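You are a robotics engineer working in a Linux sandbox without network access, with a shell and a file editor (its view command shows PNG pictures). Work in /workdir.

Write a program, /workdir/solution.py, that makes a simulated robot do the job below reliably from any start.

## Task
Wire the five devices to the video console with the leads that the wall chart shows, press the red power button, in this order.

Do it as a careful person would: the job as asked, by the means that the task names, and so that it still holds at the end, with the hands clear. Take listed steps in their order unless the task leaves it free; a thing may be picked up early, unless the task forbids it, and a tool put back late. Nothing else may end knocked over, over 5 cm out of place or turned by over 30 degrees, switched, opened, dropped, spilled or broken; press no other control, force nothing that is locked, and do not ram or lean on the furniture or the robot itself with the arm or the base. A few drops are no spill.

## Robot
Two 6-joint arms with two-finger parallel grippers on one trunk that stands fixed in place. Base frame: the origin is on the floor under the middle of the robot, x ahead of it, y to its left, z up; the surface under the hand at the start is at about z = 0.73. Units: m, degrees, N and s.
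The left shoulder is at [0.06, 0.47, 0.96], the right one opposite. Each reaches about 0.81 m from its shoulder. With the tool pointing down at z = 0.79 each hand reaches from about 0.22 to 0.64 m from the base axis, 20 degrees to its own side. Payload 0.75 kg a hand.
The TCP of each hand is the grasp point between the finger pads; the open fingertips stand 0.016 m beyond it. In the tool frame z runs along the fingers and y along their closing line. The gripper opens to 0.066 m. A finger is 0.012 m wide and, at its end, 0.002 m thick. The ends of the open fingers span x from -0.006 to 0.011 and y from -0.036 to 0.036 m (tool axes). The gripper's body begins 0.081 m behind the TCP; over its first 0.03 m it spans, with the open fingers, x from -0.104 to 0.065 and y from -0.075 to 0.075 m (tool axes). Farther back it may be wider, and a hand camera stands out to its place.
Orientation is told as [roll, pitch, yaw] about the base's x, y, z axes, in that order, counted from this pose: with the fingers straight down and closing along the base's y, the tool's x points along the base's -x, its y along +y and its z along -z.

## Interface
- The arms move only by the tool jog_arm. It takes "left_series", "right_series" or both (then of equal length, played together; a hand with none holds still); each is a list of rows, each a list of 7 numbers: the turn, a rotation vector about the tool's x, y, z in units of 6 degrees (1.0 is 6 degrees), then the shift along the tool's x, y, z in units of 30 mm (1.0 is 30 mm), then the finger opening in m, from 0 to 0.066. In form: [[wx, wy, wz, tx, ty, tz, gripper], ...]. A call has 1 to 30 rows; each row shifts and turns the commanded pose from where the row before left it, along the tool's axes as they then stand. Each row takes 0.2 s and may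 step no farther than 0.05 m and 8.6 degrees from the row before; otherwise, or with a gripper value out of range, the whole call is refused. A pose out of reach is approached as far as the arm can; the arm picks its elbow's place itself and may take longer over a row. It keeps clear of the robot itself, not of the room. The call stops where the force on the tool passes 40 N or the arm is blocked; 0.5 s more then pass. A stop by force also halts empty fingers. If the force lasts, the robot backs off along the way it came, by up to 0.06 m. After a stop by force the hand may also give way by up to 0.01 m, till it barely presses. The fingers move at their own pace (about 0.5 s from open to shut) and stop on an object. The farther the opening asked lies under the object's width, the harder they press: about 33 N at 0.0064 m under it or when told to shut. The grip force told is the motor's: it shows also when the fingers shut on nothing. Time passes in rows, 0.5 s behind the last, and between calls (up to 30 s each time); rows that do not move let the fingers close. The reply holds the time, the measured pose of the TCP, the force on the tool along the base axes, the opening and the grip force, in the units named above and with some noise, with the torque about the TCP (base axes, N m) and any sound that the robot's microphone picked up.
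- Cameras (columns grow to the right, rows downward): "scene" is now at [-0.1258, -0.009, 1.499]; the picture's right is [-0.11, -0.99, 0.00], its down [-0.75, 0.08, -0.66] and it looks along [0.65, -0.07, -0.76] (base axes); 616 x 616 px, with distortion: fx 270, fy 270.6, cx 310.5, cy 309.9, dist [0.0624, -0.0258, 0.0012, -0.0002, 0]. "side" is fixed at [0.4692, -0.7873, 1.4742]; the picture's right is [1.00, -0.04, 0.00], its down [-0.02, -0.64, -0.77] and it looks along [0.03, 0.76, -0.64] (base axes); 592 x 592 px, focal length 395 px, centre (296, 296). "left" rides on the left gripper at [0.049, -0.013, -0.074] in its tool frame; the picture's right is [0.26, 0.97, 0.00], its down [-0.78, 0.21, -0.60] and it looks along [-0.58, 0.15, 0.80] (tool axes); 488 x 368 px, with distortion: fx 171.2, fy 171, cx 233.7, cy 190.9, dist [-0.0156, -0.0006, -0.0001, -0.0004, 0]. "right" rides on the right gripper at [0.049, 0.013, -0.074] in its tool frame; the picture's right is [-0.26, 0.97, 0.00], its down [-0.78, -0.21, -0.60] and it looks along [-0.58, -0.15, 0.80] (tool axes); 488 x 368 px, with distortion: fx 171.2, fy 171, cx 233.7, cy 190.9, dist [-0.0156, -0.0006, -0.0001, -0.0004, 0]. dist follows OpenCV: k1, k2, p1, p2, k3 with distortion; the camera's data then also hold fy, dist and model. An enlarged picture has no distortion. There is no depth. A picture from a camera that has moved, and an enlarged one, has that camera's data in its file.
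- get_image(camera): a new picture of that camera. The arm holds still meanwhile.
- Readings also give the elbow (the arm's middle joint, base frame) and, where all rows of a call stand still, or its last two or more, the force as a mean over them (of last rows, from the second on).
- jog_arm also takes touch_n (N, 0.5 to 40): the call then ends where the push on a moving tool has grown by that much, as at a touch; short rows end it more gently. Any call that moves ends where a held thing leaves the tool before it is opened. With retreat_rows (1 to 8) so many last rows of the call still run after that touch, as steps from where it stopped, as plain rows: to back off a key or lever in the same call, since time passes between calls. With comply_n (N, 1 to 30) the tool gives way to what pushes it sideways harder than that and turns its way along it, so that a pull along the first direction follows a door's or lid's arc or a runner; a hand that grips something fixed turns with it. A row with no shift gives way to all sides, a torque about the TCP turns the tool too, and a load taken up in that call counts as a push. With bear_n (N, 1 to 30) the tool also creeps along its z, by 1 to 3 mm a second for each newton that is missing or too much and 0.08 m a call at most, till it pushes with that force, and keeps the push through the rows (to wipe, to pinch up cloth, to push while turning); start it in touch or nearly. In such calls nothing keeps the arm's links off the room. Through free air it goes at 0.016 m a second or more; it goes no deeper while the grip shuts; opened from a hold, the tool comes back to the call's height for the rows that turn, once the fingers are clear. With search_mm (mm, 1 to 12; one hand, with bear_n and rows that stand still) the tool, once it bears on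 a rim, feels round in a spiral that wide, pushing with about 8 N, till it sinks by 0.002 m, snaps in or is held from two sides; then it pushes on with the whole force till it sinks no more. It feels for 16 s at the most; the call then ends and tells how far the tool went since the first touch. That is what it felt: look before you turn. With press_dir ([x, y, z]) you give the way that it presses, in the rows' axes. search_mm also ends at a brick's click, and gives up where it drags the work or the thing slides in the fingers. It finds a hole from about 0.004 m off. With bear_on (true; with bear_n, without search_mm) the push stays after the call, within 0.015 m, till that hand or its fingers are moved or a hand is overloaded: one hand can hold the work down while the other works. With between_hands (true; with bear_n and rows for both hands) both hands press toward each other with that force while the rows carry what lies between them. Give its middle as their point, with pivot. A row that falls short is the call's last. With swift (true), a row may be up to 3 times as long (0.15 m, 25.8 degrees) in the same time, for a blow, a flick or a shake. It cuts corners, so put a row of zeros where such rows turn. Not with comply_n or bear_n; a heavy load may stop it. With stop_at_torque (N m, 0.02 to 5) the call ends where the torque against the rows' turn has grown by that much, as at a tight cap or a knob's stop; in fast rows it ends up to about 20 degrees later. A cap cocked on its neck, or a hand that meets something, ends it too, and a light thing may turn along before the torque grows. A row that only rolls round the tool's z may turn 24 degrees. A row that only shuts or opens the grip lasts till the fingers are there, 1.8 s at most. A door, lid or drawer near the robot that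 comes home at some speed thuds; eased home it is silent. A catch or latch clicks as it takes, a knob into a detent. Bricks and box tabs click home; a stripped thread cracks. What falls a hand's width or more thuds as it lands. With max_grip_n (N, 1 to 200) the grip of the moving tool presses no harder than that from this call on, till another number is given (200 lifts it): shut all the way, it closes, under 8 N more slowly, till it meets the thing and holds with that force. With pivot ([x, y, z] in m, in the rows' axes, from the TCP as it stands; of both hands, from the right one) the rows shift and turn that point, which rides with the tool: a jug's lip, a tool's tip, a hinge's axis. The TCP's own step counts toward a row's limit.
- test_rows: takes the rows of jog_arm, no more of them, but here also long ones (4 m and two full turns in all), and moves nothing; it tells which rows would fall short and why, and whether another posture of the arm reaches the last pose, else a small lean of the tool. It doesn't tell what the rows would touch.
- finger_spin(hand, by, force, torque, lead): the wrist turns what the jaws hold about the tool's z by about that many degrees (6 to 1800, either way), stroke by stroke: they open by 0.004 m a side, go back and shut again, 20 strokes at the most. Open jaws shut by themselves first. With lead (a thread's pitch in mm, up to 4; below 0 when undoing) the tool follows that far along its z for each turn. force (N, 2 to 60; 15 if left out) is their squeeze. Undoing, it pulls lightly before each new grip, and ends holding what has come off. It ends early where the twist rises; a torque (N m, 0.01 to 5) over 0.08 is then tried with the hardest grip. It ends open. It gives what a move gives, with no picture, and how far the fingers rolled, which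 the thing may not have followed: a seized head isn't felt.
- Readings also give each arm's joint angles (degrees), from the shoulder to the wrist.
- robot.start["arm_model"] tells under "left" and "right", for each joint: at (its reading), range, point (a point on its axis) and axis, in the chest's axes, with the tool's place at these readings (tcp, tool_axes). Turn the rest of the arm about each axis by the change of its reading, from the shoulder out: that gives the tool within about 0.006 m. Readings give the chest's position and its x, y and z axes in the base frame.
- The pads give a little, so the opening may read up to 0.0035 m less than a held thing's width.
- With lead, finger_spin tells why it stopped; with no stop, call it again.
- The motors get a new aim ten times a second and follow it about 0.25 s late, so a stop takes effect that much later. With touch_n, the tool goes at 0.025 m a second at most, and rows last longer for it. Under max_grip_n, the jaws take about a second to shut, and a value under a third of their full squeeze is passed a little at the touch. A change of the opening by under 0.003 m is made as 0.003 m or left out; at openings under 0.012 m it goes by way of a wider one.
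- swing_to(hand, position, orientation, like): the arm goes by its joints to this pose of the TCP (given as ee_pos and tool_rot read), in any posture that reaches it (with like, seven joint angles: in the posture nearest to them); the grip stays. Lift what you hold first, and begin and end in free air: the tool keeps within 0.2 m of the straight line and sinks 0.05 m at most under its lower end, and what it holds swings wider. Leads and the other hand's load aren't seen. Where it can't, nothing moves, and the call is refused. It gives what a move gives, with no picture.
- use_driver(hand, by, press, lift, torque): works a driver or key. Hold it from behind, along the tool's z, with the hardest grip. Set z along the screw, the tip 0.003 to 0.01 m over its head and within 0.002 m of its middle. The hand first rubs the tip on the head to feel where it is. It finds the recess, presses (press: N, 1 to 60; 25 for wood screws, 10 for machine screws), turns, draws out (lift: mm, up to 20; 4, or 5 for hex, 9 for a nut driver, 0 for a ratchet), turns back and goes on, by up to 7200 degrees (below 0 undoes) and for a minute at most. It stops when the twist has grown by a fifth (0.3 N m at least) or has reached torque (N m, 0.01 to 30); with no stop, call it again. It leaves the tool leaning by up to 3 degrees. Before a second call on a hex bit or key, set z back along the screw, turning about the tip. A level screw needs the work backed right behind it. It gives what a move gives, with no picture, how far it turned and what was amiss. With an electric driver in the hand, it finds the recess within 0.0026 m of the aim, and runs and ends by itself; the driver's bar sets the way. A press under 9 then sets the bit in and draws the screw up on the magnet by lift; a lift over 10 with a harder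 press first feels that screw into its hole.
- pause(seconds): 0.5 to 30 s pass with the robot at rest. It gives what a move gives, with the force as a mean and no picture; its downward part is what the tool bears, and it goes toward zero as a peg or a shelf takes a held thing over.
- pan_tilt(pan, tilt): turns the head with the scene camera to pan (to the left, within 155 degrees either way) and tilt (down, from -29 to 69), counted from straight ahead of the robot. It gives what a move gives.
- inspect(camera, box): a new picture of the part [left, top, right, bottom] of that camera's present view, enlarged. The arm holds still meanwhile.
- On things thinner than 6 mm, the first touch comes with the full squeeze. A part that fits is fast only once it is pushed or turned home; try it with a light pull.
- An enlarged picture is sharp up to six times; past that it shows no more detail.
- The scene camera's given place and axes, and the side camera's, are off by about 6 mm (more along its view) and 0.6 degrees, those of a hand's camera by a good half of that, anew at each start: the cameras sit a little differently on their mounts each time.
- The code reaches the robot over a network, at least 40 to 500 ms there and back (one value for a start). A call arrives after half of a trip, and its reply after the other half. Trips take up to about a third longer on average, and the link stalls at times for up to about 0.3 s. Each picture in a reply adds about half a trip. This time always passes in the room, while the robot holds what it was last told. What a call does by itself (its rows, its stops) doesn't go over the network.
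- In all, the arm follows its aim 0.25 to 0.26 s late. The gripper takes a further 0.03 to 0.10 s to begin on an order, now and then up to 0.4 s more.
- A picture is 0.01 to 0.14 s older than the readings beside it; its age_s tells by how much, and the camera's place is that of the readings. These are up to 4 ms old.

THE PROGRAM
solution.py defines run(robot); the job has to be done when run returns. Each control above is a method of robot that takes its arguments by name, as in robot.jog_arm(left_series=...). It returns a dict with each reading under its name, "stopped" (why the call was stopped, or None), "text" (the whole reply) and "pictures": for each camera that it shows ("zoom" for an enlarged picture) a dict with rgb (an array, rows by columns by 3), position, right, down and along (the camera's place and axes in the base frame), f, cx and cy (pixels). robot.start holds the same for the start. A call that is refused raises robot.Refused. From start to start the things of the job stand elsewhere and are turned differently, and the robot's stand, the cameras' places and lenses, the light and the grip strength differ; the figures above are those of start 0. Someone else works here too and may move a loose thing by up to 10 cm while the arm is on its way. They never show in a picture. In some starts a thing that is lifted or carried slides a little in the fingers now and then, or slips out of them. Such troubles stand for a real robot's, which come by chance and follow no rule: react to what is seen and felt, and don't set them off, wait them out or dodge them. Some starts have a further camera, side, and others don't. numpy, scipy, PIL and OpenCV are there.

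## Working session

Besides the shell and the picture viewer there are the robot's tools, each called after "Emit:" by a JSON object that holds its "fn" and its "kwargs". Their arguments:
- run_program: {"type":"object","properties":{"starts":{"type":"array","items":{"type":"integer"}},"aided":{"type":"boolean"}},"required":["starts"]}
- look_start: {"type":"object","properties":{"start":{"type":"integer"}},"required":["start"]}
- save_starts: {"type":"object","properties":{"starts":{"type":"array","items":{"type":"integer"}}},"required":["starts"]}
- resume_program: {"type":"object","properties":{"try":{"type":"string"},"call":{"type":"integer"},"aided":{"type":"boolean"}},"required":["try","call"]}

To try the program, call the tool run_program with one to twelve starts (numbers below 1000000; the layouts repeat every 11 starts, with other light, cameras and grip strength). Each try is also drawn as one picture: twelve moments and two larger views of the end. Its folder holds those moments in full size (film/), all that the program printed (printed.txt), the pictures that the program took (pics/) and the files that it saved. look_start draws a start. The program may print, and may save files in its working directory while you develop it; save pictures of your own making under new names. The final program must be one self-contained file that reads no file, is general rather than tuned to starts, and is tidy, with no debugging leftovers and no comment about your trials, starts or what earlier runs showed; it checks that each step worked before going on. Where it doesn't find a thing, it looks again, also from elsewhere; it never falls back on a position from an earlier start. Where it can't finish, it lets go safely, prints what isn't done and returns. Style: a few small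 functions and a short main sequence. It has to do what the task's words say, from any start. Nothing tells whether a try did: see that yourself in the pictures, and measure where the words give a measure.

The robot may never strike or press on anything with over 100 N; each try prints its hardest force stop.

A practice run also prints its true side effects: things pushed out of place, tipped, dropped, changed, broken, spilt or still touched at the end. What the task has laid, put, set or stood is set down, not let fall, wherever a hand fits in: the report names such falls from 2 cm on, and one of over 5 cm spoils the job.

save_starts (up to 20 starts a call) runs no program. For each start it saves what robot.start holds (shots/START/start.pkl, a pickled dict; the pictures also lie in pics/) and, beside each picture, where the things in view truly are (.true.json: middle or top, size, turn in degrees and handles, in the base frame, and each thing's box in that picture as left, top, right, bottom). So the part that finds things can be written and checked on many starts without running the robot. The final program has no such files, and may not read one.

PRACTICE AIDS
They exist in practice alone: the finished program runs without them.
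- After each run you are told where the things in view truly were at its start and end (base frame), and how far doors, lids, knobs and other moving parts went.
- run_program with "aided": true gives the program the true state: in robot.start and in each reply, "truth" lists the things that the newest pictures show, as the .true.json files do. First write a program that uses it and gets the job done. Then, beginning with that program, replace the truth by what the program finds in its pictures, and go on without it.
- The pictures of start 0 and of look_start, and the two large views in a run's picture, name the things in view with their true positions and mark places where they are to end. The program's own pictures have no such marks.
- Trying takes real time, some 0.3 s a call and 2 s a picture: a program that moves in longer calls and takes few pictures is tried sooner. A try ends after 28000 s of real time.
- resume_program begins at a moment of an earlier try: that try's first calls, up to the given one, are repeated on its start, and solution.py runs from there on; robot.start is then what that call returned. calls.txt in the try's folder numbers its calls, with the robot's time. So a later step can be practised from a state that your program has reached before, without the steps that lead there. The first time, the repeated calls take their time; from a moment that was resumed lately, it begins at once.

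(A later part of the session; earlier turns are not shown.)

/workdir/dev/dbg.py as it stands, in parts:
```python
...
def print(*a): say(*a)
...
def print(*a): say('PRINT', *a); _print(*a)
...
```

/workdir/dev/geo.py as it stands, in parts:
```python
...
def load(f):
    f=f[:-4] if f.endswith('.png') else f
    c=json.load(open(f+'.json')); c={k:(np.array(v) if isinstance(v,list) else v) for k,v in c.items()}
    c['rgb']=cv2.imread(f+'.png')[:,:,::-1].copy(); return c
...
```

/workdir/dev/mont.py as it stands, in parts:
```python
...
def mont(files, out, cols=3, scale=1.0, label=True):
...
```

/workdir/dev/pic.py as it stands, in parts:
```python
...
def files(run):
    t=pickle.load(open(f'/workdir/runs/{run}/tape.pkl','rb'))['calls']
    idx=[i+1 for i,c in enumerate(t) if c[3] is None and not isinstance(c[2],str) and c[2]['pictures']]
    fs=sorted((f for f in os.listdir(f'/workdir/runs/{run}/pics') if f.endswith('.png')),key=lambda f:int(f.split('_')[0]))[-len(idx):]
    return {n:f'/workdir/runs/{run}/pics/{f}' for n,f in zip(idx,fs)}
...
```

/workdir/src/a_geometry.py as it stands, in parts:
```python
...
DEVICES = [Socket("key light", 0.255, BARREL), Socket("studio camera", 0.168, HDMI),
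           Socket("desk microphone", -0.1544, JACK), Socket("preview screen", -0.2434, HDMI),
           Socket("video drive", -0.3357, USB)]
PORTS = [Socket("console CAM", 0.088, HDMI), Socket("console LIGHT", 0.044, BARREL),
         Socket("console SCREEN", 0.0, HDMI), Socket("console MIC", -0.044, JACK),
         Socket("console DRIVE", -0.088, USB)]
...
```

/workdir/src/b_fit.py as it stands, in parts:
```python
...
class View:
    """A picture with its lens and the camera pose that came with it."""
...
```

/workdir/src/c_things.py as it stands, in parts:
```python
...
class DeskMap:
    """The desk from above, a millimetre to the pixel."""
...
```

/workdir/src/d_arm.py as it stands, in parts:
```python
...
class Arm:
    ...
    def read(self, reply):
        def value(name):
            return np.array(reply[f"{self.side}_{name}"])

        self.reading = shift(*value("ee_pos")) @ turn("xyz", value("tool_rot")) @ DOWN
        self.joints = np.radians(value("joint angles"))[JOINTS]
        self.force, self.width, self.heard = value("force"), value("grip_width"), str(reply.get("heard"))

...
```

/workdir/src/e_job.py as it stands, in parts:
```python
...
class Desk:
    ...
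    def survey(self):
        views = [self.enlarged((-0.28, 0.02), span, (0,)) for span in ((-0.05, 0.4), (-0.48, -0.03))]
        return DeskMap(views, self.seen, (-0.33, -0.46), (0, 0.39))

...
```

```bash
cd /workdir && cat src/e_job.py dev/dbg.py dev/build.py dev/replay.py
```

```text
# ---------------------------------------------------------------- the desk as the head camera sees it

class Desk:
    """Finds the row and reads the chart, maps the leads, and keeps track of the filled sockets."""

    def __init__(self, robot):
        self.robot, self.gains, self.filled = robot, 1.0, {}
        for tilt in (45, 52, 38):
            robot.pan_tilt(pan=0, tilt=tilt)
            self.camera = View(robot.get_image(camera="scene")["pictures"]["scene"])
            self.seen = inv(self.camera.pose) @ shift(0.53, 0, 0.73)
            view, rough = self.enlarged((-0.1, 0.2), (-0.5, 0.45), (0, 0.05)), spread((0.04, 0.06, 0.012), (0.7, 0.7, 2))
            fit = fit_row(view, self.seen, rough, DEVICES + PORTS, search_row(view, self.seen, rough))
            if fit.share > 0.85:
                break
        else:
            raise Trouble("the console was not found")
        self.seen, self.gains = fit.pose, white_balance(view, fit.pose)
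        row = view.pose @ fit.pose
        self.row = shift(*row[:3, 3]) @ turn("z", heading(row))
        self.wiring = read_chart(self.enlarged((0.35,), (-0.35, 0.3), (0.1, 0.48)), self.seen)

    def enlarged(self, *spans):
        uv = self.camera.pixels(self.seen, grid(*spans))
        middle, half = (uv.min(0) + uv.max(0)) / 2, max(np.ptp(uv, axis=0).max() / 2, 30)
        box = np.clip(np.r_[middle - half, middle + half], 0, self.camera.size[0]).astype(int).tolist()
        return View(self.robot.inspect(camera="scene", box=box)["pictures"]["zoom"], self.gains)

    def survey(self):
        views = [self.enlarged((-0.28, 0.02), span, (0,)) for span in ((-0.05, 0.4), (-0.48, -0.03))]
        return DeskMap(views, self.seen, (-0.33, -0.46), (0, 0.39))

    def open_sockets(self):
        return [s for s in DEVICES + PORTS if s not in self.filled]


# ---------------------------------------------------------------- handling a plug

def seat_of(socket):
    return shift(0, socket.y, SOCKET_Z)


def grip_on(kind, tilt=TILT, back=0.016):
    """The tool in a lying plug's frame: the pads this far behind the body's front, the fingertips on the desk."""
    tip = 0.0186 * np.cos(np.radians(tilt)) + 0.011 * np.sin(np.radians(tilt))
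    return shift(-back - 0.004 * tilt / TILT, 0, tip - kind.height / 2) @ leaning(tilt)


def look_at_row(arm, desk, kind=None, held=None):
    """Corrects the arm's pose by a picture of the row, leaving out the fingers and the plugs."""
    view = arm.picture()
    arm.hide_fingers(view)
    plugs = [(socket.kind, inv(arm.tool) @ seat_of(socket)) for socket in desk.filled]
    for shape, place in plugs + [(kind, held)] * (kind is not None):
        for part in plug_parts(shape):
            view.hide(arm.mount @ place, part)
    arm.locate(view, desk.open_sockets())
    return view


def look_at_plug(arm, colour, kind, plug, covariance, fingers=True):
    """Fits a plug, given in the tool's frame, in an enlarged picture."""
    view = arm.picture(apply(plug, grid((-0.05, 0.025), (-0.03, 0.03), (0,))))
    if fingers:
        arm.hide_fingers(view)
    fit = fit_plug(view, colour, kind, arm.mount @ plug, covariance)
    return inv(arm.mount) @ fit.pose, fit.share


def pick(arm, desk, colour, kind, plug, grip):
    """Takes a lying plug. Gives its pose in the tool's frame."""
    arm.opening = kind.width + 0.011
    arm.move(shift(z=0.12) @ plug @ grip, shift(z=0.04) @ plug @ grip)
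    look_at_row(arm, desk)
    found, share = look_at_plug(arm, colour, kind, inv(arm.tool) @ plug, spread((0.004, 0.004, 0.001), (0.5, 1, 5)))
    if share < 0.5:
        raise Trouble(f"the {colour} plug is no longer where it lay")
    found = arm.tool @ found
    plug = shift(*found[:2, 3], kind.height / 2) @ turn("z", heading(found))
    arm.glide(*[shift(z=z) @ plug @ grip for z in (0.025, 0.017, 0.011)])
    arm.move(shift(z=-0.001) @ plug @ grip, pace=0.002)
    arm.grip(0)
    if abs(arm.width + 0.0011 - kind.width) > 0.0018:
        raise Trouble(f"the {colour} plug was not gripped")
    x, _, z = (inv(arm.tool) @ plug)[:3, 3]
    return pose(grip[:3, :3].T, (x, 0, z))


def carry(arm, held, goal):
    """Takes a plug to above the goal, high enough for its cord to pass over the other leads."""
    start = arm.tool @ held
    height = np.clip(0.02 + 0.6 * np.linalg.norm((goal - start)[:2, 3]), 0.05, 0.13)
    stops = [(start, 0, 0.046), (start, -0.085, height), (goal, -0.085, height), (goal, -0.045, 0.046)]
    arm.move(*[shift(min(x - T[0, 3], 0), 0, z - T[2, 3]) @ T @ inv(held) for T, x, z in stops], pace=0.02)


def let_go(arm):
    arm.grip(min(arm.width + 0.01, OPEN))
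    arm.move(arm.tool @ shift(z=-0.01), shift(-0.01, 0, 0.045) @ arm.tool, pace=0.01)


def put_down(arm, held, place):
    carry(arm, held, place)
    arm.glide(shift(z=0.02) @ place @ inv(held), shift(z=0.01) @ place @ inv(held))
    arm.move(place @ inv(held), pace=0.003)
    let_go(arm)


def push_home(arm, socket, held, aside):
    """Pushes ever harder along the socket till the plug snaps in. Stops early if it only bears on the case."""
    tip = held @ shift(socket.kind.nose)
    goal = seat_of(socket) @ shift(0.003, *aside)
    for force in (0, 5, 10, 15, 20, 25, 30, 34):
        arm.move(goal @ inv(tip), pace=0.003, push=force)
        depth, y, z = (arm.tool @ tip)[:3, 3]
        trace('push', force, tw(inv(seat_of(socket)) @ arm.tool @ tip), arm.force)
        snapped = "snap" in arm.heard
        if snapped or depth > socket.kind.nose + 0.001 or force >= 15 and depth < 0.0035:
            break
        goal = shift(depth + 0.002, y, z) if depth > 0.003 else goal
    arm.move(shift(depth, y, z) @ inv(tip), pace=0.008)
    return snapped or depth > socket.kind.nose


def plug_in(arm, desk, colour, held, socket):
    kind = socket.kind

    def before(gap, aside=(0, 0)):
        return seat_of(socket) @ shift(-gap - kind.nose, *aside) @ inv(held)

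    carry(arm, held, before(0.03) @ held)
    arm.move(before(0.03), pace=0.01)
    for aside in np.array([(0, 0), (0, 0), (0, 2), (0, -2), (2, 0), (-2, 0)]) / 1000:
        arm.glide(before(0.017, aside))
        look_at_row(arm, desk, kind, held)
        held, share = look_at_plug(arm, colour, kind, held, spread((0.002, 0.0007, 0.0012), (1, 3, 1.5)), False)
        if share < 0.45:
            raise Trouble(f"the {colour} plug has shifted in the fingers")
        arm.glide(*[before(gap, aside) for gap in (0.011, 0.006, 0.002)])
        trace('near', tw(inv(seat_of(socket)) @ arm.tool @ held @ shift(kind.nose)))
        if push_home(arm, socket, held, aside):
            desk.filled[socket] = colour
            let_go(arm)
            return
        arm.move(before(0.03, aside), pace=0.006)
    raise Trouble(f"the {colour} plug did not go into the {socket.name} socket")


def withdraw(arm):
    """Sets down what the hand still holds, and parks it."""
    if arm.opening == 0 and arm.width > 0.003 and arm.tool[2, 3] > 0.026:
        clear = shift(min(-0.075 - arm.tool[0, 3], 0)) @ arm.tool
        arm.move(clear, shift(z=0.023 - clear[2, 3]) @ clear, pace=0.008)
    if arm.opening == 0:
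        let_go(arm)
    arm.move(shift(min(-0.1 - arm.tool[0, 3], 0), 0, max(0.15 - arm.tool[2, 3], 0)) @ arm.tool)
    arm.park()


# ---------------------------------------------------------------- choosing the next plug

Errand = namedtuple("Errand", "colour plug socket other")
HAND = np.r_[grid((-0.104, 0.065), (-0.03, 0.03), (-0.081, -0.111)), grid((-0.035, 0.035), (-0.075, 0.075), (-0.081,))]


def has_room(desk, tool, width):
    """Whether the hand there is clear of the cases, of what stands on them and of the plugs in them."""
    finger = np.vstack([part + (0, width / 2 + 0.006, 0) for part in FINGER])
    finger = np.r_[finger, 0.75 * finger[0] + 0.25 * finger]
    x, y, z = apply(tool, np.r_[finger, finger * (1, -1, 1), HAND]).T
    hits = x > np.select([z < 0.058, z < 0.125], [-0.003, 0.02], 0.042)
    for socket in desk.filled:
        hits |= (x > -0.042) & (abs(y - socket.y) < socket.kind.width / 2 + 0.002) & (z < 0.036)
    return not hits.any()


def errands(desk, lying):
    """Each lying plug with its socket and the place of its lead's other end. A loop is not crossed over."""
    for colour, ends in desk.wiring.items():
        sockets = sorted((s for s in ends if s not in desk.filled), key=lambda s: s.y)
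        plugs = lying.plugs(colour, ends[0].kind)[:len(sockets)] if sockets else []
        if len(plugs) == 2:
            plugs.sort(key=lambda p, left=(plugs[0] + plugs[1])[:2, 1] + (0, 0.5): middle_of(p) @ left)
            yield from map(Errand, [colour] * 2, plugs, sockets, plugs[::-1])
        elif plugs:
            socket = min(sockets, key=lambda s: abs(s.y - plugs[0][1, 3]))
            other = next(s for s in ends if s != socket)
            yield Errand(colour, plugs[0], socket, seat_of(other) if other in desk.filled else plugs[0])


def in_the_way(lying, errand, back):
    """How much cord lies on the plug or where the fingers come down."""
    half, along = errand.socket.kind.width / 2, np.arange(-0.008, 0.0061, 0.001) - back
    near, far = (grid(along, np.r_[half + aside, -half - aside]) for aside in np.arange(1, 9).reshape(2, 4) / 1000)
    on_top = grid(np.arange(-back, 0.001, 0.001), (-half / 2, 0, half / 2))
    return (lying.clutter(errand.plug, near, errand.colour) + lying.clutter(errand.plug, far)
            + lying.clutter(errand.plug, on_top, errand.colour))


def harm(errand, others):
    """How badly the cord will cover the plugs that still lie, and how far it will drag its other end."""
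    x, y = np.linspace(-0.02, -0.17, 16), errand.socket.y
    cord = np.c_[x, y + 0.4 * (errand.other[1, 3] - y) * (x / 0.17) ** 2]
    gaps = [np.linalg.norm(cord - middle_of(e.plug), axis=1).min() for e in others if e is not errand]
    span = np.linalg.norm((seat_of(errand.socket) - errand.other)[:2, 3])
    return np.exp(-(np.array(gaps) / 0.028) ** 2).sum() + 2 * span + 10 * max(span - 0.27, 0)


def nearest_first(arms, socket):
    return sorted(arms, key=lambda arm: -arm.sign * (arm.row @ seat_of(socket))[1, 3])


def ways_to_take(arms, desk, errand, back):
    """The arms and grips that can take the plug, each with whether it can also plug it in."""
    kind = errand.socket.kind
    for tilt in (TILT, 26, 17, 8, 0):
        grip = grip_on(kind, tilt, back)
        if has_room(desk, errand.plug @ grip, kind.width):
            for arm in nearest_first(arms, errand.socket):
                if arm.reaches(errand.plug @ grip):
                    yield arm, grip, tilt >= 26 and arm.reaches(seat_of(errand.socket) @ grip)


def stopover(arms, lying, errand, arm, grip):
    """A free place where this arm can lay the plug, and from where an arm can plug it in."""
    kind, usual = errand.socket.kind, grip_on(errand.socket.kind)
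    plugger = nearest_first(arms, errand.socket)[0]
    room = grid(np.arange(-0.045, 0.015, 0.003), np.arange(-0.024, 0.025, 0.003))

    def cost(place):
        away = (place - errand.other)[:2, 3]
        return (30 * lying.clutter(place, room, errand.colour) + abs(heading(place) - 200 * away[1]) / 100
                + 20 * max(np.linalg.norm(away) - 0.25, 0) + 30 * max(0.06 - np.linalg.norm(away), 0)
                + 3 * abs(place[1, 3] - errand.socket.y) + 3 * abs(place[0, 3] + 0.08))

    places = [shift(x, y, kind.height / 2) @ turn("z", angle) for x, y, angle in
              grid(np.arange(-0.16, -0.06, 0.015), np.arange(-0.3, 0.28, 0.012), (-24, -12, 0, 12, 24))]
    near = [p for p in places if all((a.row @ p)[1, 3] * a.sign > -0.1 for a in (arm, plugger))]
    for place in sorted(near, key=cost)[:150]:
        if arm.reaches(place @ grip) and plugger.reaches(place @ usual):
            return place
    raise Trouble(f"there is no free place for the {errand.colour} plug")


def choose(arms, desk, lying, failures):
    """The best errand with its arm and grip, and whether it goes straight to its socket."""
    every, plans = list(errands(desk, lying)), []
    for errand in every:
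        back = min((0.016, 0.013, 0.019, 0.022), key=lambda b: in_the_way(lying, errand, b) + 5 * abs(b - 0.016))
        plans.append((20 * in_the_way(lying, errand, back) + harm(errand, every) + failures[errand.socket], errand, back))
    trace('plans', [(e.colour[0], int(e.plug[1, 3] * 1e3), round(float(c), 1), round(float(in_the_way(lying, e, b)), 2)) for c, e, b in plans])
    for _, errand, back in sorted(plans, key=lambda plan: plan[0]):
        ways = list(ways_to_take(arms, desk, errand, back))
        if ways:
            return errand, *max(ways, key=lambda way: way[2])
    raise Trouble("no loose plug is within reach")


# ---------------------------------------------------------------- the job

def wire(arms, desk):
    failures = Counter()
    while desk.open_sockets():
        if sum(failures.values()) > 8:
            raise Trouble("too many tries went wrong")
        lying = desk.survey()
        errand, arm, grip, straight = choose(arms, desk, lying, failures)
        colour, plug, socket, _ = errand
        trace('=====', colour, socket.name, arm.side, tw(plug)[[0, 1, 5]], tw(grip @ DOWN)[[0, 4]], straight)
        try:
            place = None if straight else stopover(arms, lying, errand, arm, grip)
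            held = pick(arm, desk, colour, socket.kind, plug, grip)
            if straight:
                plug_in(arm, desk, colour, held, socket)
            else:
                put_down(arm, held, place)
        except Trouble as trouble:
            print(f"{trouble}; trying again")
            failures[socket] += 1
        withdraw(arm)


def run(robot):
    arms = [Arm(robot, side) for side in ("left", "right")]
    for arm in arms:
        arm.park()
    desk = Desk(robot)
    for arm in arms:
        arm.calibrate(desk.row)
        arm.park()
    wire(arms, desk)
    desk.survey()


# ======================= development only =======================
import pickle as _pk, os as _os, sys as _sys, json as _js, traceback as _tb, copy as _cp
np.set_printoptions(precision=2, suppress=True, linewidth=220, floatmode='fixed', sign=' ')
K6 = np.r_[[1e3] * 3, [180 / np.pi] * 3]
def tw(T): return untwist(T) * K6
class Tape:
    def __init__(s, robot, folder=None, upto=0, logname='log.txt'):
        s.robot, s.calls, s.upto, s.old, s.log = robot, [], upto, None, open(logname, 'w')
        if folder:
            s.old = _pk.load(open(folder + '/tape.pkl', 'rb')); s.start = s.old['start']; s.upto = min(upto, len(s.old['calls']))
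        else: s.start = robot.start
        s.counts = {}; s.folder = folder; s.Refused = robot.Refused if robot else KeyError
    def __getattr__(s, name):
        def call(**kw):
            n = len(s.calls)
            if n < s.upto:
                nm, okw, r, src = s.old['calls'][n]; src = src or s.folder
                assert nm == name, f'tape diverged at call {n + 1}: {nm} vs {name}'
                s.calls.append((nm, okw, r, src))
                if isinstance(r, str): raise s.Refused(r)
                r = _cp.deepcopy(r)
                for cam, p in r['pictures'].items():
                    files = sorted((f for f in _os.listdir(src + '/pics') if f.endswith('.png')), key=lambda f: int(f.split('_')[0]))
                    total = _pk.load(open(src + '/tape.pkl', 'rb'))['calls'] if src not in s.counts else None
                    if total: s.counts[src] = [i for i, c in enumerate(total) if c[3] is None and not isinstance(c[2], str) and c[2]['pictures']]
                    p['rgb'] = cv2.imread(f'{src}/pics/' + files[s.counts[src].index(n) - len(s.counts[src])])[:, :, ::-1].copy()
                return r
            if s.robot is None: raise SystemExit('tape ended')
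            try: r = getattr(s.robot, name)(**kw)
            except s.Refused as e:
                s.calls.append((name, kw, str(e), None)); raise
            t = dict(r); t['pictures'] = {c: dict({k: v for k, v in p.items() if k != 'rgb'}, file=f'{n + 2:03d}_{c}.png') for c, p in r['pictures'].items()}
            s.calls.append((name, kw, t, None))
            if r.get('stopped'): say('   STOP', r['stopped'][:150])
            for l in r['text'].split('\n'):
                if any(w in l for w in ('sound', 'click', 'thud', 'heard', 'microphone')): say('   HEARD', l[:150])
            return r
        return call
    def save(s): _pk.dump(dict(start=s.start, calls=s.calls), open('tape.pkl', 'wb')); s.log.flush()
TAPE = None; FITS = []
def say(*a):
    TAPE.log.write(f'[{len(TAPE.calls)}] ' + ' '.join(str(round(float(x), 4)) if isinstance(x, (float, np.floating)) else str(x) for x in a) + '\n'); TAPE.log.flush()
_print = print
def print(*a): say(*a)
_locate = Arm.locate
def locate(self, view, sockets, search=False):
    before = self.tool; ok = _locate(self, view, sockets, search); f = FITS[-1][4]
    say('  locate', self.side[0], ok, (self.tool[:3, 3] * 1e3).round().astype(int), 'moved', (self.tool[:3, 3] - before[:3, 3]) * 1e3, tw(self.tool @ inv(before))[3:], 'share', round(f.share, 2))
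    return ok
Arm.locate = locate
_fit_edges = fit_edges
def fit_edges(view, planes, edges_at, prior, covariance, reaches, start=None):
    f = _fit_edges(view, planes, edges_at, prior, covariance, reaches, start)
    if TAPE.robot is not None: del FITS[:]
    v = _cp.copy(view); v.hidden = view.hidden.copy()
    FITS.append((len(TAPE.calls), v, planes, edges_at(f.pose), f, _sys._getframe(1).f_code.co_name, prior))
    return f
_run = run
def run(robot):
    global TAPE
    TAPE = Tape(robot, *RESUME)
    try: _run(TAPE)
    except Exception: _print(_tb.format_exc()[-1500:]); say(_tb.format_exc())
    finally: TAPE.save()
_jog = Arm.jog
def jog(self, aims, *a, **k):
    r = _jog(self, aims, *a, **k)
    if VERBOSE: say('    jog', self.side[0], self.tool[:3, 3] * 1e3, tw(self.tool @ inv(leaning(TILT)))[3:], 'F', self.force, 'lead', (self.aim[:3, 3] - self.reading[:3, 3]) * 1e3, 'w', round(float(self.width) * 1e3, 1))
    return r
Arm.jog = jog
VERBOSE = False
def note(tag, arm, colour, plug):
    r = TAPE.calls[-1][2]; t = [x for x in r.get('truth') or [] if x.get('name') == colour + ' plug']
    if t:
        mid = apply(plug, (t[0]['size'][2] / 2 - 0.038, 0, 0)); m = [apply(inv(arm.row), x['centre']) for x in t]; k = int(np.argmin([np.linalg.norm(p - mid) for p in m]))
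        say('   truth', tag, 'est', mid * 1e3, 'true', m[k] * 1e3, 'est-true', (mid - m[k]) * 1e3, 'base', np.array(t[k]['centre']) * 1e3)


trace = say
def print(*a): say('PRINT', *a); _print(*a)
_lap = look_at_plug
def look_at_plug(arm, colour, kind, plug, *a):
    found, share = _lap(arm, colour, kind, plug, *a)
    say('  plug', tw(inv(plug) @ found), round(float(share), 2), 'w', round(float(arm.width) * 1e3, 1)); note('', arm, colour, arm.tool @ found)
    return found, share
_grip = Arm.grip
def grip(self, opening):
    f, z = self.force, self.tool[2, 3]; _grip(self, opening)
    if opening == 0: say('  shut', round(float(self.width) * 1e3, 1), 'z', round(z * 1e3, 1), f, np.degrees(self.joints).round().astype(int))
Arm.grip = grip
_survey = Desk.survey
def survey(self):
    m = _survey(self); cv2.imwrite(f'map{len(TAPE.calls):03d}.jpg' if TAPE.robot else '/workdir/tmp/map.jpg', np.clip(m.rgb[::-1, ::-1, ::-1] * 1.2, 0, 255).astype(np.uint8)); return m
Desk.survey = survey
import sys,glob,os
# build.py [final] [resume-folder call]
core=''.join(open(f).read() for f in sorted(glob.glob('/workdir/src/*.py')))
a=sys.argv[1:]
if a[:1]==['final']: core=''.join(l for l in core.splitlines(True) if not l.lstrip().startswith('trace('))
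else:
    core+='\n'+(open('/workdir/dev/exp.py').read() if os.path.exists('/workdir/dev/exp.py') else '')+open('/workdir/dev/dbg.py').read()
    core+=f"RESUME = {('/workdir/runs/'+a[0],int(a[1])) if a else ()!r}\n"
if __name__=='__main__': open('/workdir/solution.py','w').write(core); compile(core,'solution.py','exec')
import sys,os; sys.path.insert(0,'/workdir/dev')
from mont import mont
def replay(folder,upto=10**6,src=None):
    argv=sys.argv; sys.argv=['x']; import importlib,build; importlib.reload(build); sys.argv=argv
    G={}; exec(compile(open(src).read() if src else build.core,'core','exec'),G); exec(open('/workdir/dev/show.py').read(),G)
    G['TAPE']=G['Tape'](None,'/workdir/runs/'+folder,upto,'/workdir/tmp/replay.txt')
    try: G['_run'](G['TAPE'])
    except (SystemExit,AssertionError) as e: print(e)
    return G
def overlay(G,fit,k=2,crop=None):
    import cv2
    n,v,planes,E,f,who,prior=fit; im=G['show'](v,f.pose,E,planes,k)
    if crop: h,w=im.shape[:2]; im=im[int(h*crop[1]):int(h*crop[3]),int(w*crop[0]):int(w*crop[2])].copy()
    cv2.putText(im,f'{n} {who} {f.share:.2f}',(5,20),0,.7,(0,255,255),2); return im
```

```bash
cd /workdir && ls runs/ | tail -30 && ls runs/012_start0 | head -40 && cat dev/m13.py && cat dev/mont.py && cat dev/pic.py && cat dev/show.py dev/v1.py
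```

```text
002_start0
003_start0
004_start0
005_start0
005_start3
005_start6
006_start0
007_start0
007_start1
007_start10
007_start2
007_start3
007_start4
007_start5
007_start6
007_start7
007_start8
007_start9
008_start0
009_start0
010_start0
011_start0
012_start0
calls.txt
film
film.png
log.txt
map022.jpg
map050.jpg
map068.jpg
map096.jpg
map114.jpg
map143.jpg
map172.jpg
map201.jpg
map229.jpg
map257.jpg
map309.jpg
map327.jpg
map355.jpg
map362.jpg
map369.jpg
map383.jpg
map390.jpg
map397.jpg
map404.jpg
map411.jpg
map418.jpg
pics
printed.txt
solution.py
tape.pkl
import sys,pickle,time; sys.path.insert(0,'dev')
exec(''.join(open('src/'+f).read() for f in('a_geometry.py','b_fit.py','c_things.py','d_arm.py')))
from geo import load
np.set_printoptions(precision=2,suppress=True,linewidth=200,floatmode='fixed',sign=' ')
items=[]
ba=dict(pickle.load(open('tmp/ba.pkl','rb')))
import m3,vis2
for f,T in ba.items():
    if '004_' not in f and '002_' not in f: continue
    v=View(load(f)); side='left' if 'left' in f else 'right'
    v.hidden=vis2.finger_mask(m3.View(load(f)),m3.inv(m3.mount(side))@shift(-.001,-.0017,.004),.066,.003); items.append([T,v,v.tones()])
S=pickle.load(open('tmp/scenefits.pkl','rb')); nh=len(items)
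E0=np.r_[case_edges(),np.vstack([hole_edges(s) for s in DEVICES+PORTS])]
foot=E0[:,2]<.001; top=abs(E0[:,2]-.0479)<1e-6; back=E0[:,0]>.1
D=np.zeros((6,len(E0),3))
for k,m in enumerate((foot,top,back)): D[2*k,m,0]=1; D[2*k+1,m,2]=1
x=np.zeros(6)
for it in range(8):
    N=6+6*len(items); H=np.eye(N)*1e2; H[:6,:6]=np.eye(6)/.005**2; b=np.zeros(N); b[:6]=-x/.005**2; E=E0.copy(); E[:,:3]+=np.tensordot(x,D,1); R=[]
    for k,(T,v,pl) in enumerate(items):
        q,n,w,seen=find_edges(v,T,E,pl,3); eye=inv(T)[:3,3]; w=w*(abs(E[:,1]-eye[1])<.25); P=E[:,:3]; uv=v.pixels(T,P); r=((q-uv)*n).sum(1); J=np.zeros((len(E),N))
        for j in range(6):
            J[:,j]=((v.pixels(T,P+D[j]*1e-6)-uv)*n).sum(1)*1e6*(it>1)
            J[:,6+6*k+j]=((v.pixels(T@twist(np.eye(6)[j]*1e-6),P)-uv)*n).sum(1)*1e6
        kk=w/(.6+r*r/.6)**2; H+=J.T@(J*kk[:,None]); b+=J.T@(kk*r); R.append([np.median(abs(r[m&(w>.3)])) if (m&(w>.3)).any() else np.nan for m in(foot,top,back,~(foot|top|back))])
    d=np.linalg.solve(H,b); x+=d[:6]
    for k,i in enumerate(items): i[0]=i[0]@twist(d[6+6*k:12+6*k])
    print(x*1e3,np.nanmean(R,0))
print(np.sqrt(np.diag(np.linalg.inv(H))[:6])*1e3,len(items))
print(np.array([inv(i[0])[[0,2],3]*1e3 for i in items]).T)
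import cv2, sys, numpy as np
def mont(files, out, cols=3, scale=1.0, label=True):
    ims=[]
    for f in files:
        im = cv2.imread(f) if isinstance(f,str) else f
        if scale!=1: im=cv2.resize(im,None,fx=scale,fy=scale,interpolation=cv2.INTER_AREA if scale<1 else cv2.INTER_CUBIC)
        if label and isinstance(f,str): cv2.putText(im,f.split('/')[-1][:-4],(3,14),0,0.5,(0,255,255),1)
        ims.append(im)
    h=max(i.shape[0] for i in ims); w=max(i.shape[1] for i in ims)
    rows=(len(ims)+cols-1)//cols
    M=np.zeros((rows*h,cols*w,3),np.uint8)
    for k,i in enumerate(ims):
        M[k//cols*h:k//cols*h+i.shape[0],k%cols*w:k%cols*w+i.shape[1]]=i
    cv2.imwrite(out,M)
if __name__=='__main__':
    mont(sys.argv[4:],sys.argv[1],int(sys.argv[2]),float(sys.argv[3]))
import sys,os,pickle; sys.path.insert(0,'/workdir/dev')
from mont import mont
def files(run):
    t=pickle.load(open(f'/workdir/runs/{run}/tape.pkl','rb'))['calls']
    idx=[i+1 for i,c in enumerate(t) if c[3] is None and not isinstance(c[2],str) and c[2]['pictures']]
    fs=sorted((f for f in os.listdir(f'/workdir/runs/{run}/pics') if f.endswith('.png')),key=lambda f:int(f.split('_')[0]))[-len(idx):]
    return {n:f'/workdir/runs/{run}/pics/{f}' for n,f in zip(idx,fs)}
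if __name__=='__main__':
    import cv2,numpy as np
    F=files(sys.argv[1]); ims=[]
    for n in map(int,sys.argv[3:]):
        n=max(k for k in F if k<=n); im=(255*(cv2.imread(F[n])/255)**.75).astype(np.uint8); cv2.putText(im,str(n),(3,16),0,.6,(0,255,255),2); ims.append(im)
    mont(ims,'/workdir/tmp/b.png',min(4,len(ims)),float(sys.argv[2]))
def show(view,T,E,planes,k=2,reach=3,im=None):
    if im is None:
        im=np.clip(255*(np.clip(view.rgb,0,255)/255)**.7,0,255).astype(np.uint8)[:,:,::-1].copy()
        im=cv2.resize(im,None,fx=k,fy=k,interpolation=cv2.INTER_CUBIC)
        cs,_=cv2.findContours(cv2.resize(view.hidden,None,fx=k,fy=k,interpolation=cv2.INTER_NEAREST),1,1); cv2.drawContours(im,cs,-1,(255,200,0),1)
    q,n,w,seen=find_edges(view,T,E,planes,reach); uv=view.pixels(T,E[:,:3]); r=((q-uv)*n).sum(1)
    for i in range(len(E)):
        if abs(uv[i]).max()>3000: continue
        col=(0,255,0) if w[i]>.3 and abs(r[i])<1.2 else (0,0,255) if w[i]>.3 else (255,0,255) if seen[i] else (255,0,0)
        cv2.circle(im,tuple(((uv[i]+.5)*k*16-8).astype(int)),14,col,-1,cv2.LINE_AA,4)
    return im
import sys; sys.path.insert(0,'dev')
from replay import *
G=replay(sys.argv[1]); F=G['FITS']; last={}
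for f in F: last[(f[0],f[5])]=f
F=list(last.values()); print([(f[0],f[5][4:7]) for f in F])
lo,hi=int(sys.argv[2]),int(sys.argv[3]); who=sys.argv[4] if len(sys.argv)>4 else ''
mont([overlay(G,f) for f in F if lo<=f[0]<=hi and who in f[5]][:12],'tmp/a.png',3,.62)
```

View /workdir/start0/pics/000_scene.png

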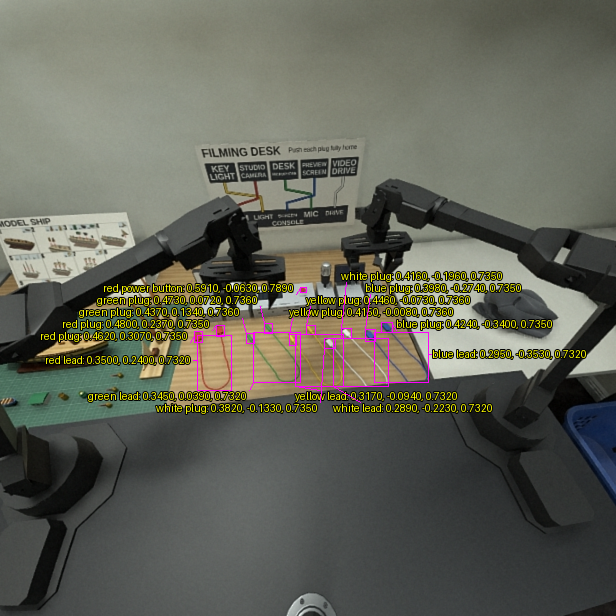

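```bash
cd /workdir && cat dev/t3.py | head -40; python3 - <<'E'
import pickle
s=pickle.load(open('runs/007_start0/survey.pkl','rb')); print(type(s), s.keys() if isinstance(s,dict) else len(s))
E
python3 dev/mont.py tmp/a.png 3 0.7 runs/012_start0/map{022,050,068,096,114,143,172,201,229,257,309,327,355,362,418}.jpg
```

```text
import sys,pickle,time; sys.path.insert(0,'dev')
from mont import mont
exec(''.join(open('src/'+f).read() for f in('a_geometry.py','b_fit.py','c_things.py')))
exec(open('dev/show.py').read())
np.set_printoptions(precision=1,suppress=True,linewidth=200,floatmode='fixed',sign=' ')
DBG=[];S=pickle.load(open('tmp/scenefits.pkl','rb')); KIND=dict(red=HDMI,blue=HDMI,white=USB,green=JACK,yellow=BARREL); ims=[];fi=[]
for s in range(11):
    d=pickle.load(open(f'runs/007_start{s}/survey.pkl','rb')); T,g=S[s]; t=time.time()
    try: w=read_chart(View(d['scene']['pictures']['scene'],g),T); ch=[(c[0],a.name[0],b.name[8]) for c,(a,b) in w.items()]
    except Trouble as e: ch=e
    m=DeskMap([View(d[k]['pictures']['zoom'],g) for k in('left','right')],T,(-.33,-.46),(0,.38))
    tr=d['all']['truth']; b=[x['centre'] for x in tr if 'button' in x['name']][0]; o=np.array([.527,b[1]+.07]); errs=[];n=[]
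    im=np.clip(m.rgb[::-1,::-1,::-1]*1.3,0,255).astype(np.uint8).copy()
    for c in COLOURS:
        P=m.plugs(c,KIND[c]); n.append(len(P))
        for p in P:
            ctr=apply(p,[(KIND[c].nose-.038)/2,0,0])[:2]; x=min((x for x in tr if x['name']==c+' plug'),key=lambda x:np.hypot(*(x['centre'][:2]-o-ctr)))
            errs.append(np.r_[(ctr+o-x['centre'][:2])*1e3,heading(p)-x['yaw']-90])
            q=(apply(p,[[0,0,0],[-.028,0,0]])[:,:2]-m.low)*1000; q=(np.array(m.rgb.shape[:2])-1-q)[:,::-1].astype(int); cv2.line(im,tuple(q[0]),tuple(q[1]),(0,0,0)); cv2.circle(im,tuple(q[0]),2,(255,0,255),-1)
    errs=np.array(errs); print(s,n,errs.mean(0),errs.std(0),abs(errs).max(0),round(time.time()-t,1),''.join(map(''.join,ch)) if type(ch)==list else ch); ims.append(im); print("DBG",[x[1] for x in DBG]); DBG.clear()
    for side in('left','right'):
        v=View(d['h'+side[0]]['pictures'][side]); r=d['r']; st=d['start']
        tp=lambda r:pose(turn('xyz',r[side+'_tool_rot'])[:3,:3]@np.diag([-1,1,-1]),r[side+'_ee_pos'])
        v0=View(st['pictures'][side]); nom=inv(v0.pose)@tp(st)
        f=fit_fingers(v,nom,.0659); f0=fit_fingers(v0,nom,.0659); k=np.r_[[1e3]*3,[57.3]*3]
        print('    ',side,untwist(inv(nom)@f.pose)*k,round(f.share,2),untwist(inv(f0.pose)@f.pose)*k,round(f0.share,2))
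mont(ims[:8],'tmp/a.png',2)
<class 'dict'> dict_keys(['start', 'r', 'scene', 'all', 'left', 'right', 'hl', 'hr'])
```

View /workdir/tmp/a.png

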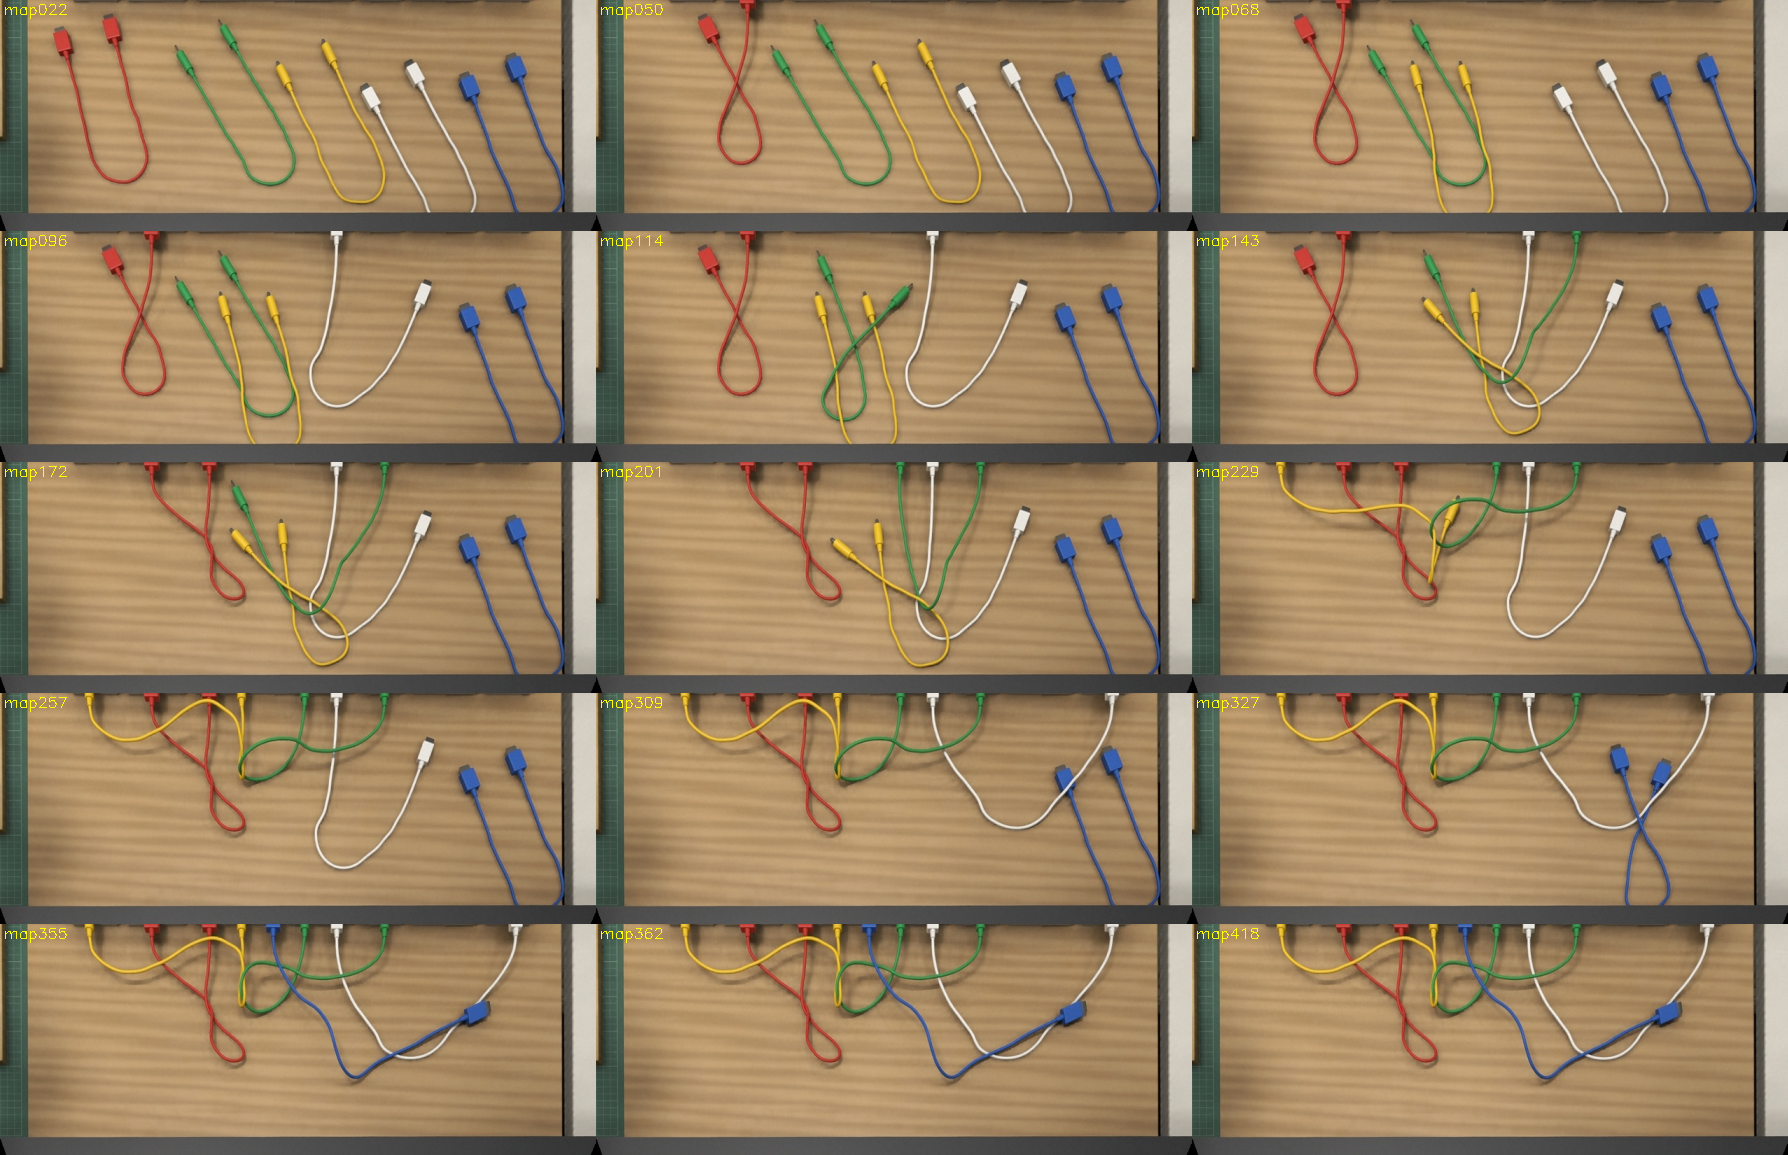

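```bash
cd /workdir && cat > dev/maps.py <<'E'
import sys,pickle,time; sys.path.insert(0,'/workdir/dev')
from mont import mont
exec(''.join(open('/workdir/src/'+f).read() for f in('a_geometry.py','b_fit.py','c_things.py')))
S=pickle.load(open('/workdir/tmp/scenefits.pkl','rb')); ims=[]
for s in range(11):
    d=pickle.load(open(f'/workdir/runs/007_start{s}/survey.pkl','rb')); T,g=S[s]
    m=DeskMap([View(d[k]['pictures']['zoom'],g) for k in('left','right')],T,(-.33,-.46),(0.0,.39))
    im=np.clip(m.rgb[::-1,::-1,::-1]*1.3,0,255).astype(np.uint8).copy()
    for so,c in zip(DEVICES+PORTS,[(0,255,255),(0,0,255),(0,200,0),(255,0,0),(255,255,255),(0,0,255),(0,255,255),(255,0,0),(0,200,0),(255,255,255)]):
        cv2.circle(im,(int((.39-so.y)*1000),4),6,c,-1)
    cv2.putText(im,str(s),(5,30),0,1,(0,255,255),2); ims.append(im)
mont(ims,'/workdir/tmp/a.png',3,.7)
E
python3 dev/maps.py
```

```text
(no output)
```

View /workdir/tmp/a.png

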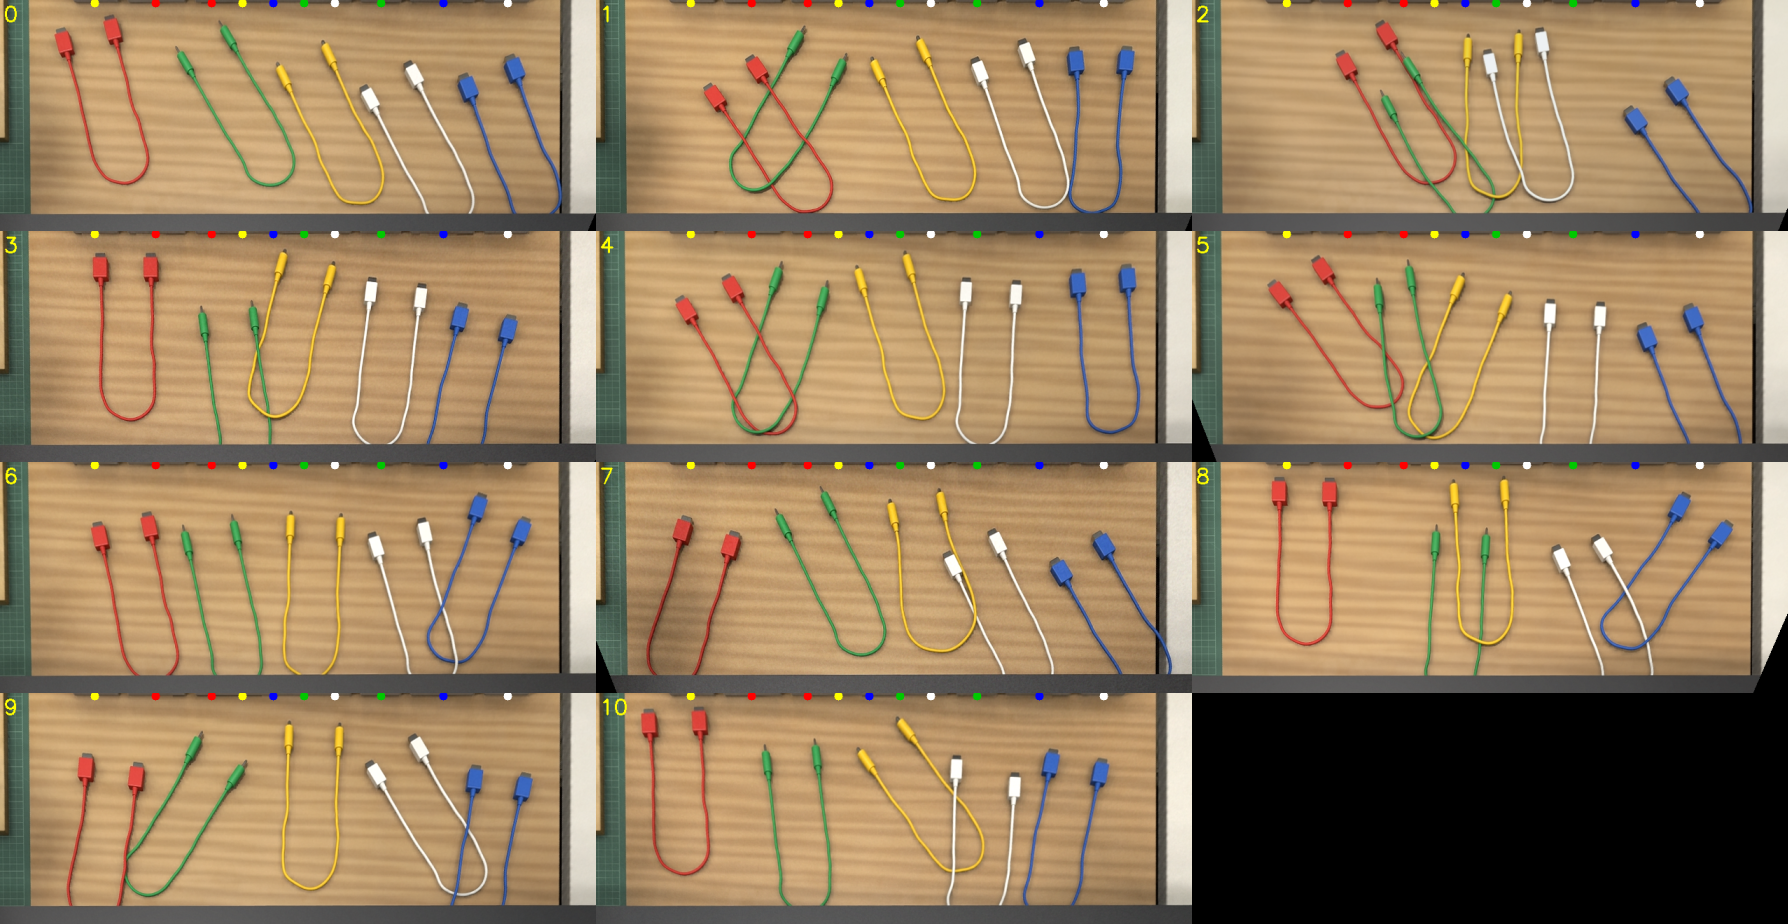

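```bash
cd /workdir && python3 - <<'E'
import pickle,cv2,numpy as np
d=pickle.load(open('runs/007_start0/survey.pkl','rb'))
a=d['all']['pictures']['zoom']['rgb'][:,:,::-1]; print(a.shape)
print([x for x in d['all']['truth'] if 'button' in x['name']])
import sys; sys.path.insert(0,'dev'); from pic import files
F=files('012_start0'); print(list(F)[:14])
ims=[cv2.resize(a[150:420,100:560],None,fx=2,fy=2,interpolation=cv2.INTER_CUBIC)]+[cv2.resize(cv2.imread(F[k]),None,fx=1.6,fy=1.6) for k in list(F)[6:8]]
from mont import mont
mont([(255*(i/255)**.75).astype(np.uint8) for i in ims[:3]],'tmp/a.png',2)
E
cat runs/012_start0/printed.txt | head; tail -3 runs/012_start0/calls.txt | cut -c1-200
```

```text
(616, 616, 3)
[{'name': 'red power button', 'centre': [0.591, -0.063, 0.789], 'moves': 'slides', 'axis': [0.0, 0.0, -1.0], 'now': -0.0, 'shut_open': [0.0, 0.003]}]
[4, 5, 6, 8, 10, 12, 15, 17, 19, 21, 22, 24, 25, 34]
the blue plug is no longer where it lay; trying again
the blue plug is no longer where it lay; trying again
the blue plug was not gripped; trying again
the blue plug is no longer where it lay; trying again
the blue plug is no longer where it lay; trying again
the blue plug is no longer where it lay; trying again
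the blue plug is no longer where it lay; trying again
the blue plug is no longer where it lay; trying again
the blue plug is no longer where it lay; trying again
Traceback (most recent call last):
421 735.9 s inspect
422 738.1 s jog_arm
423 741.6 s jog_arm
```

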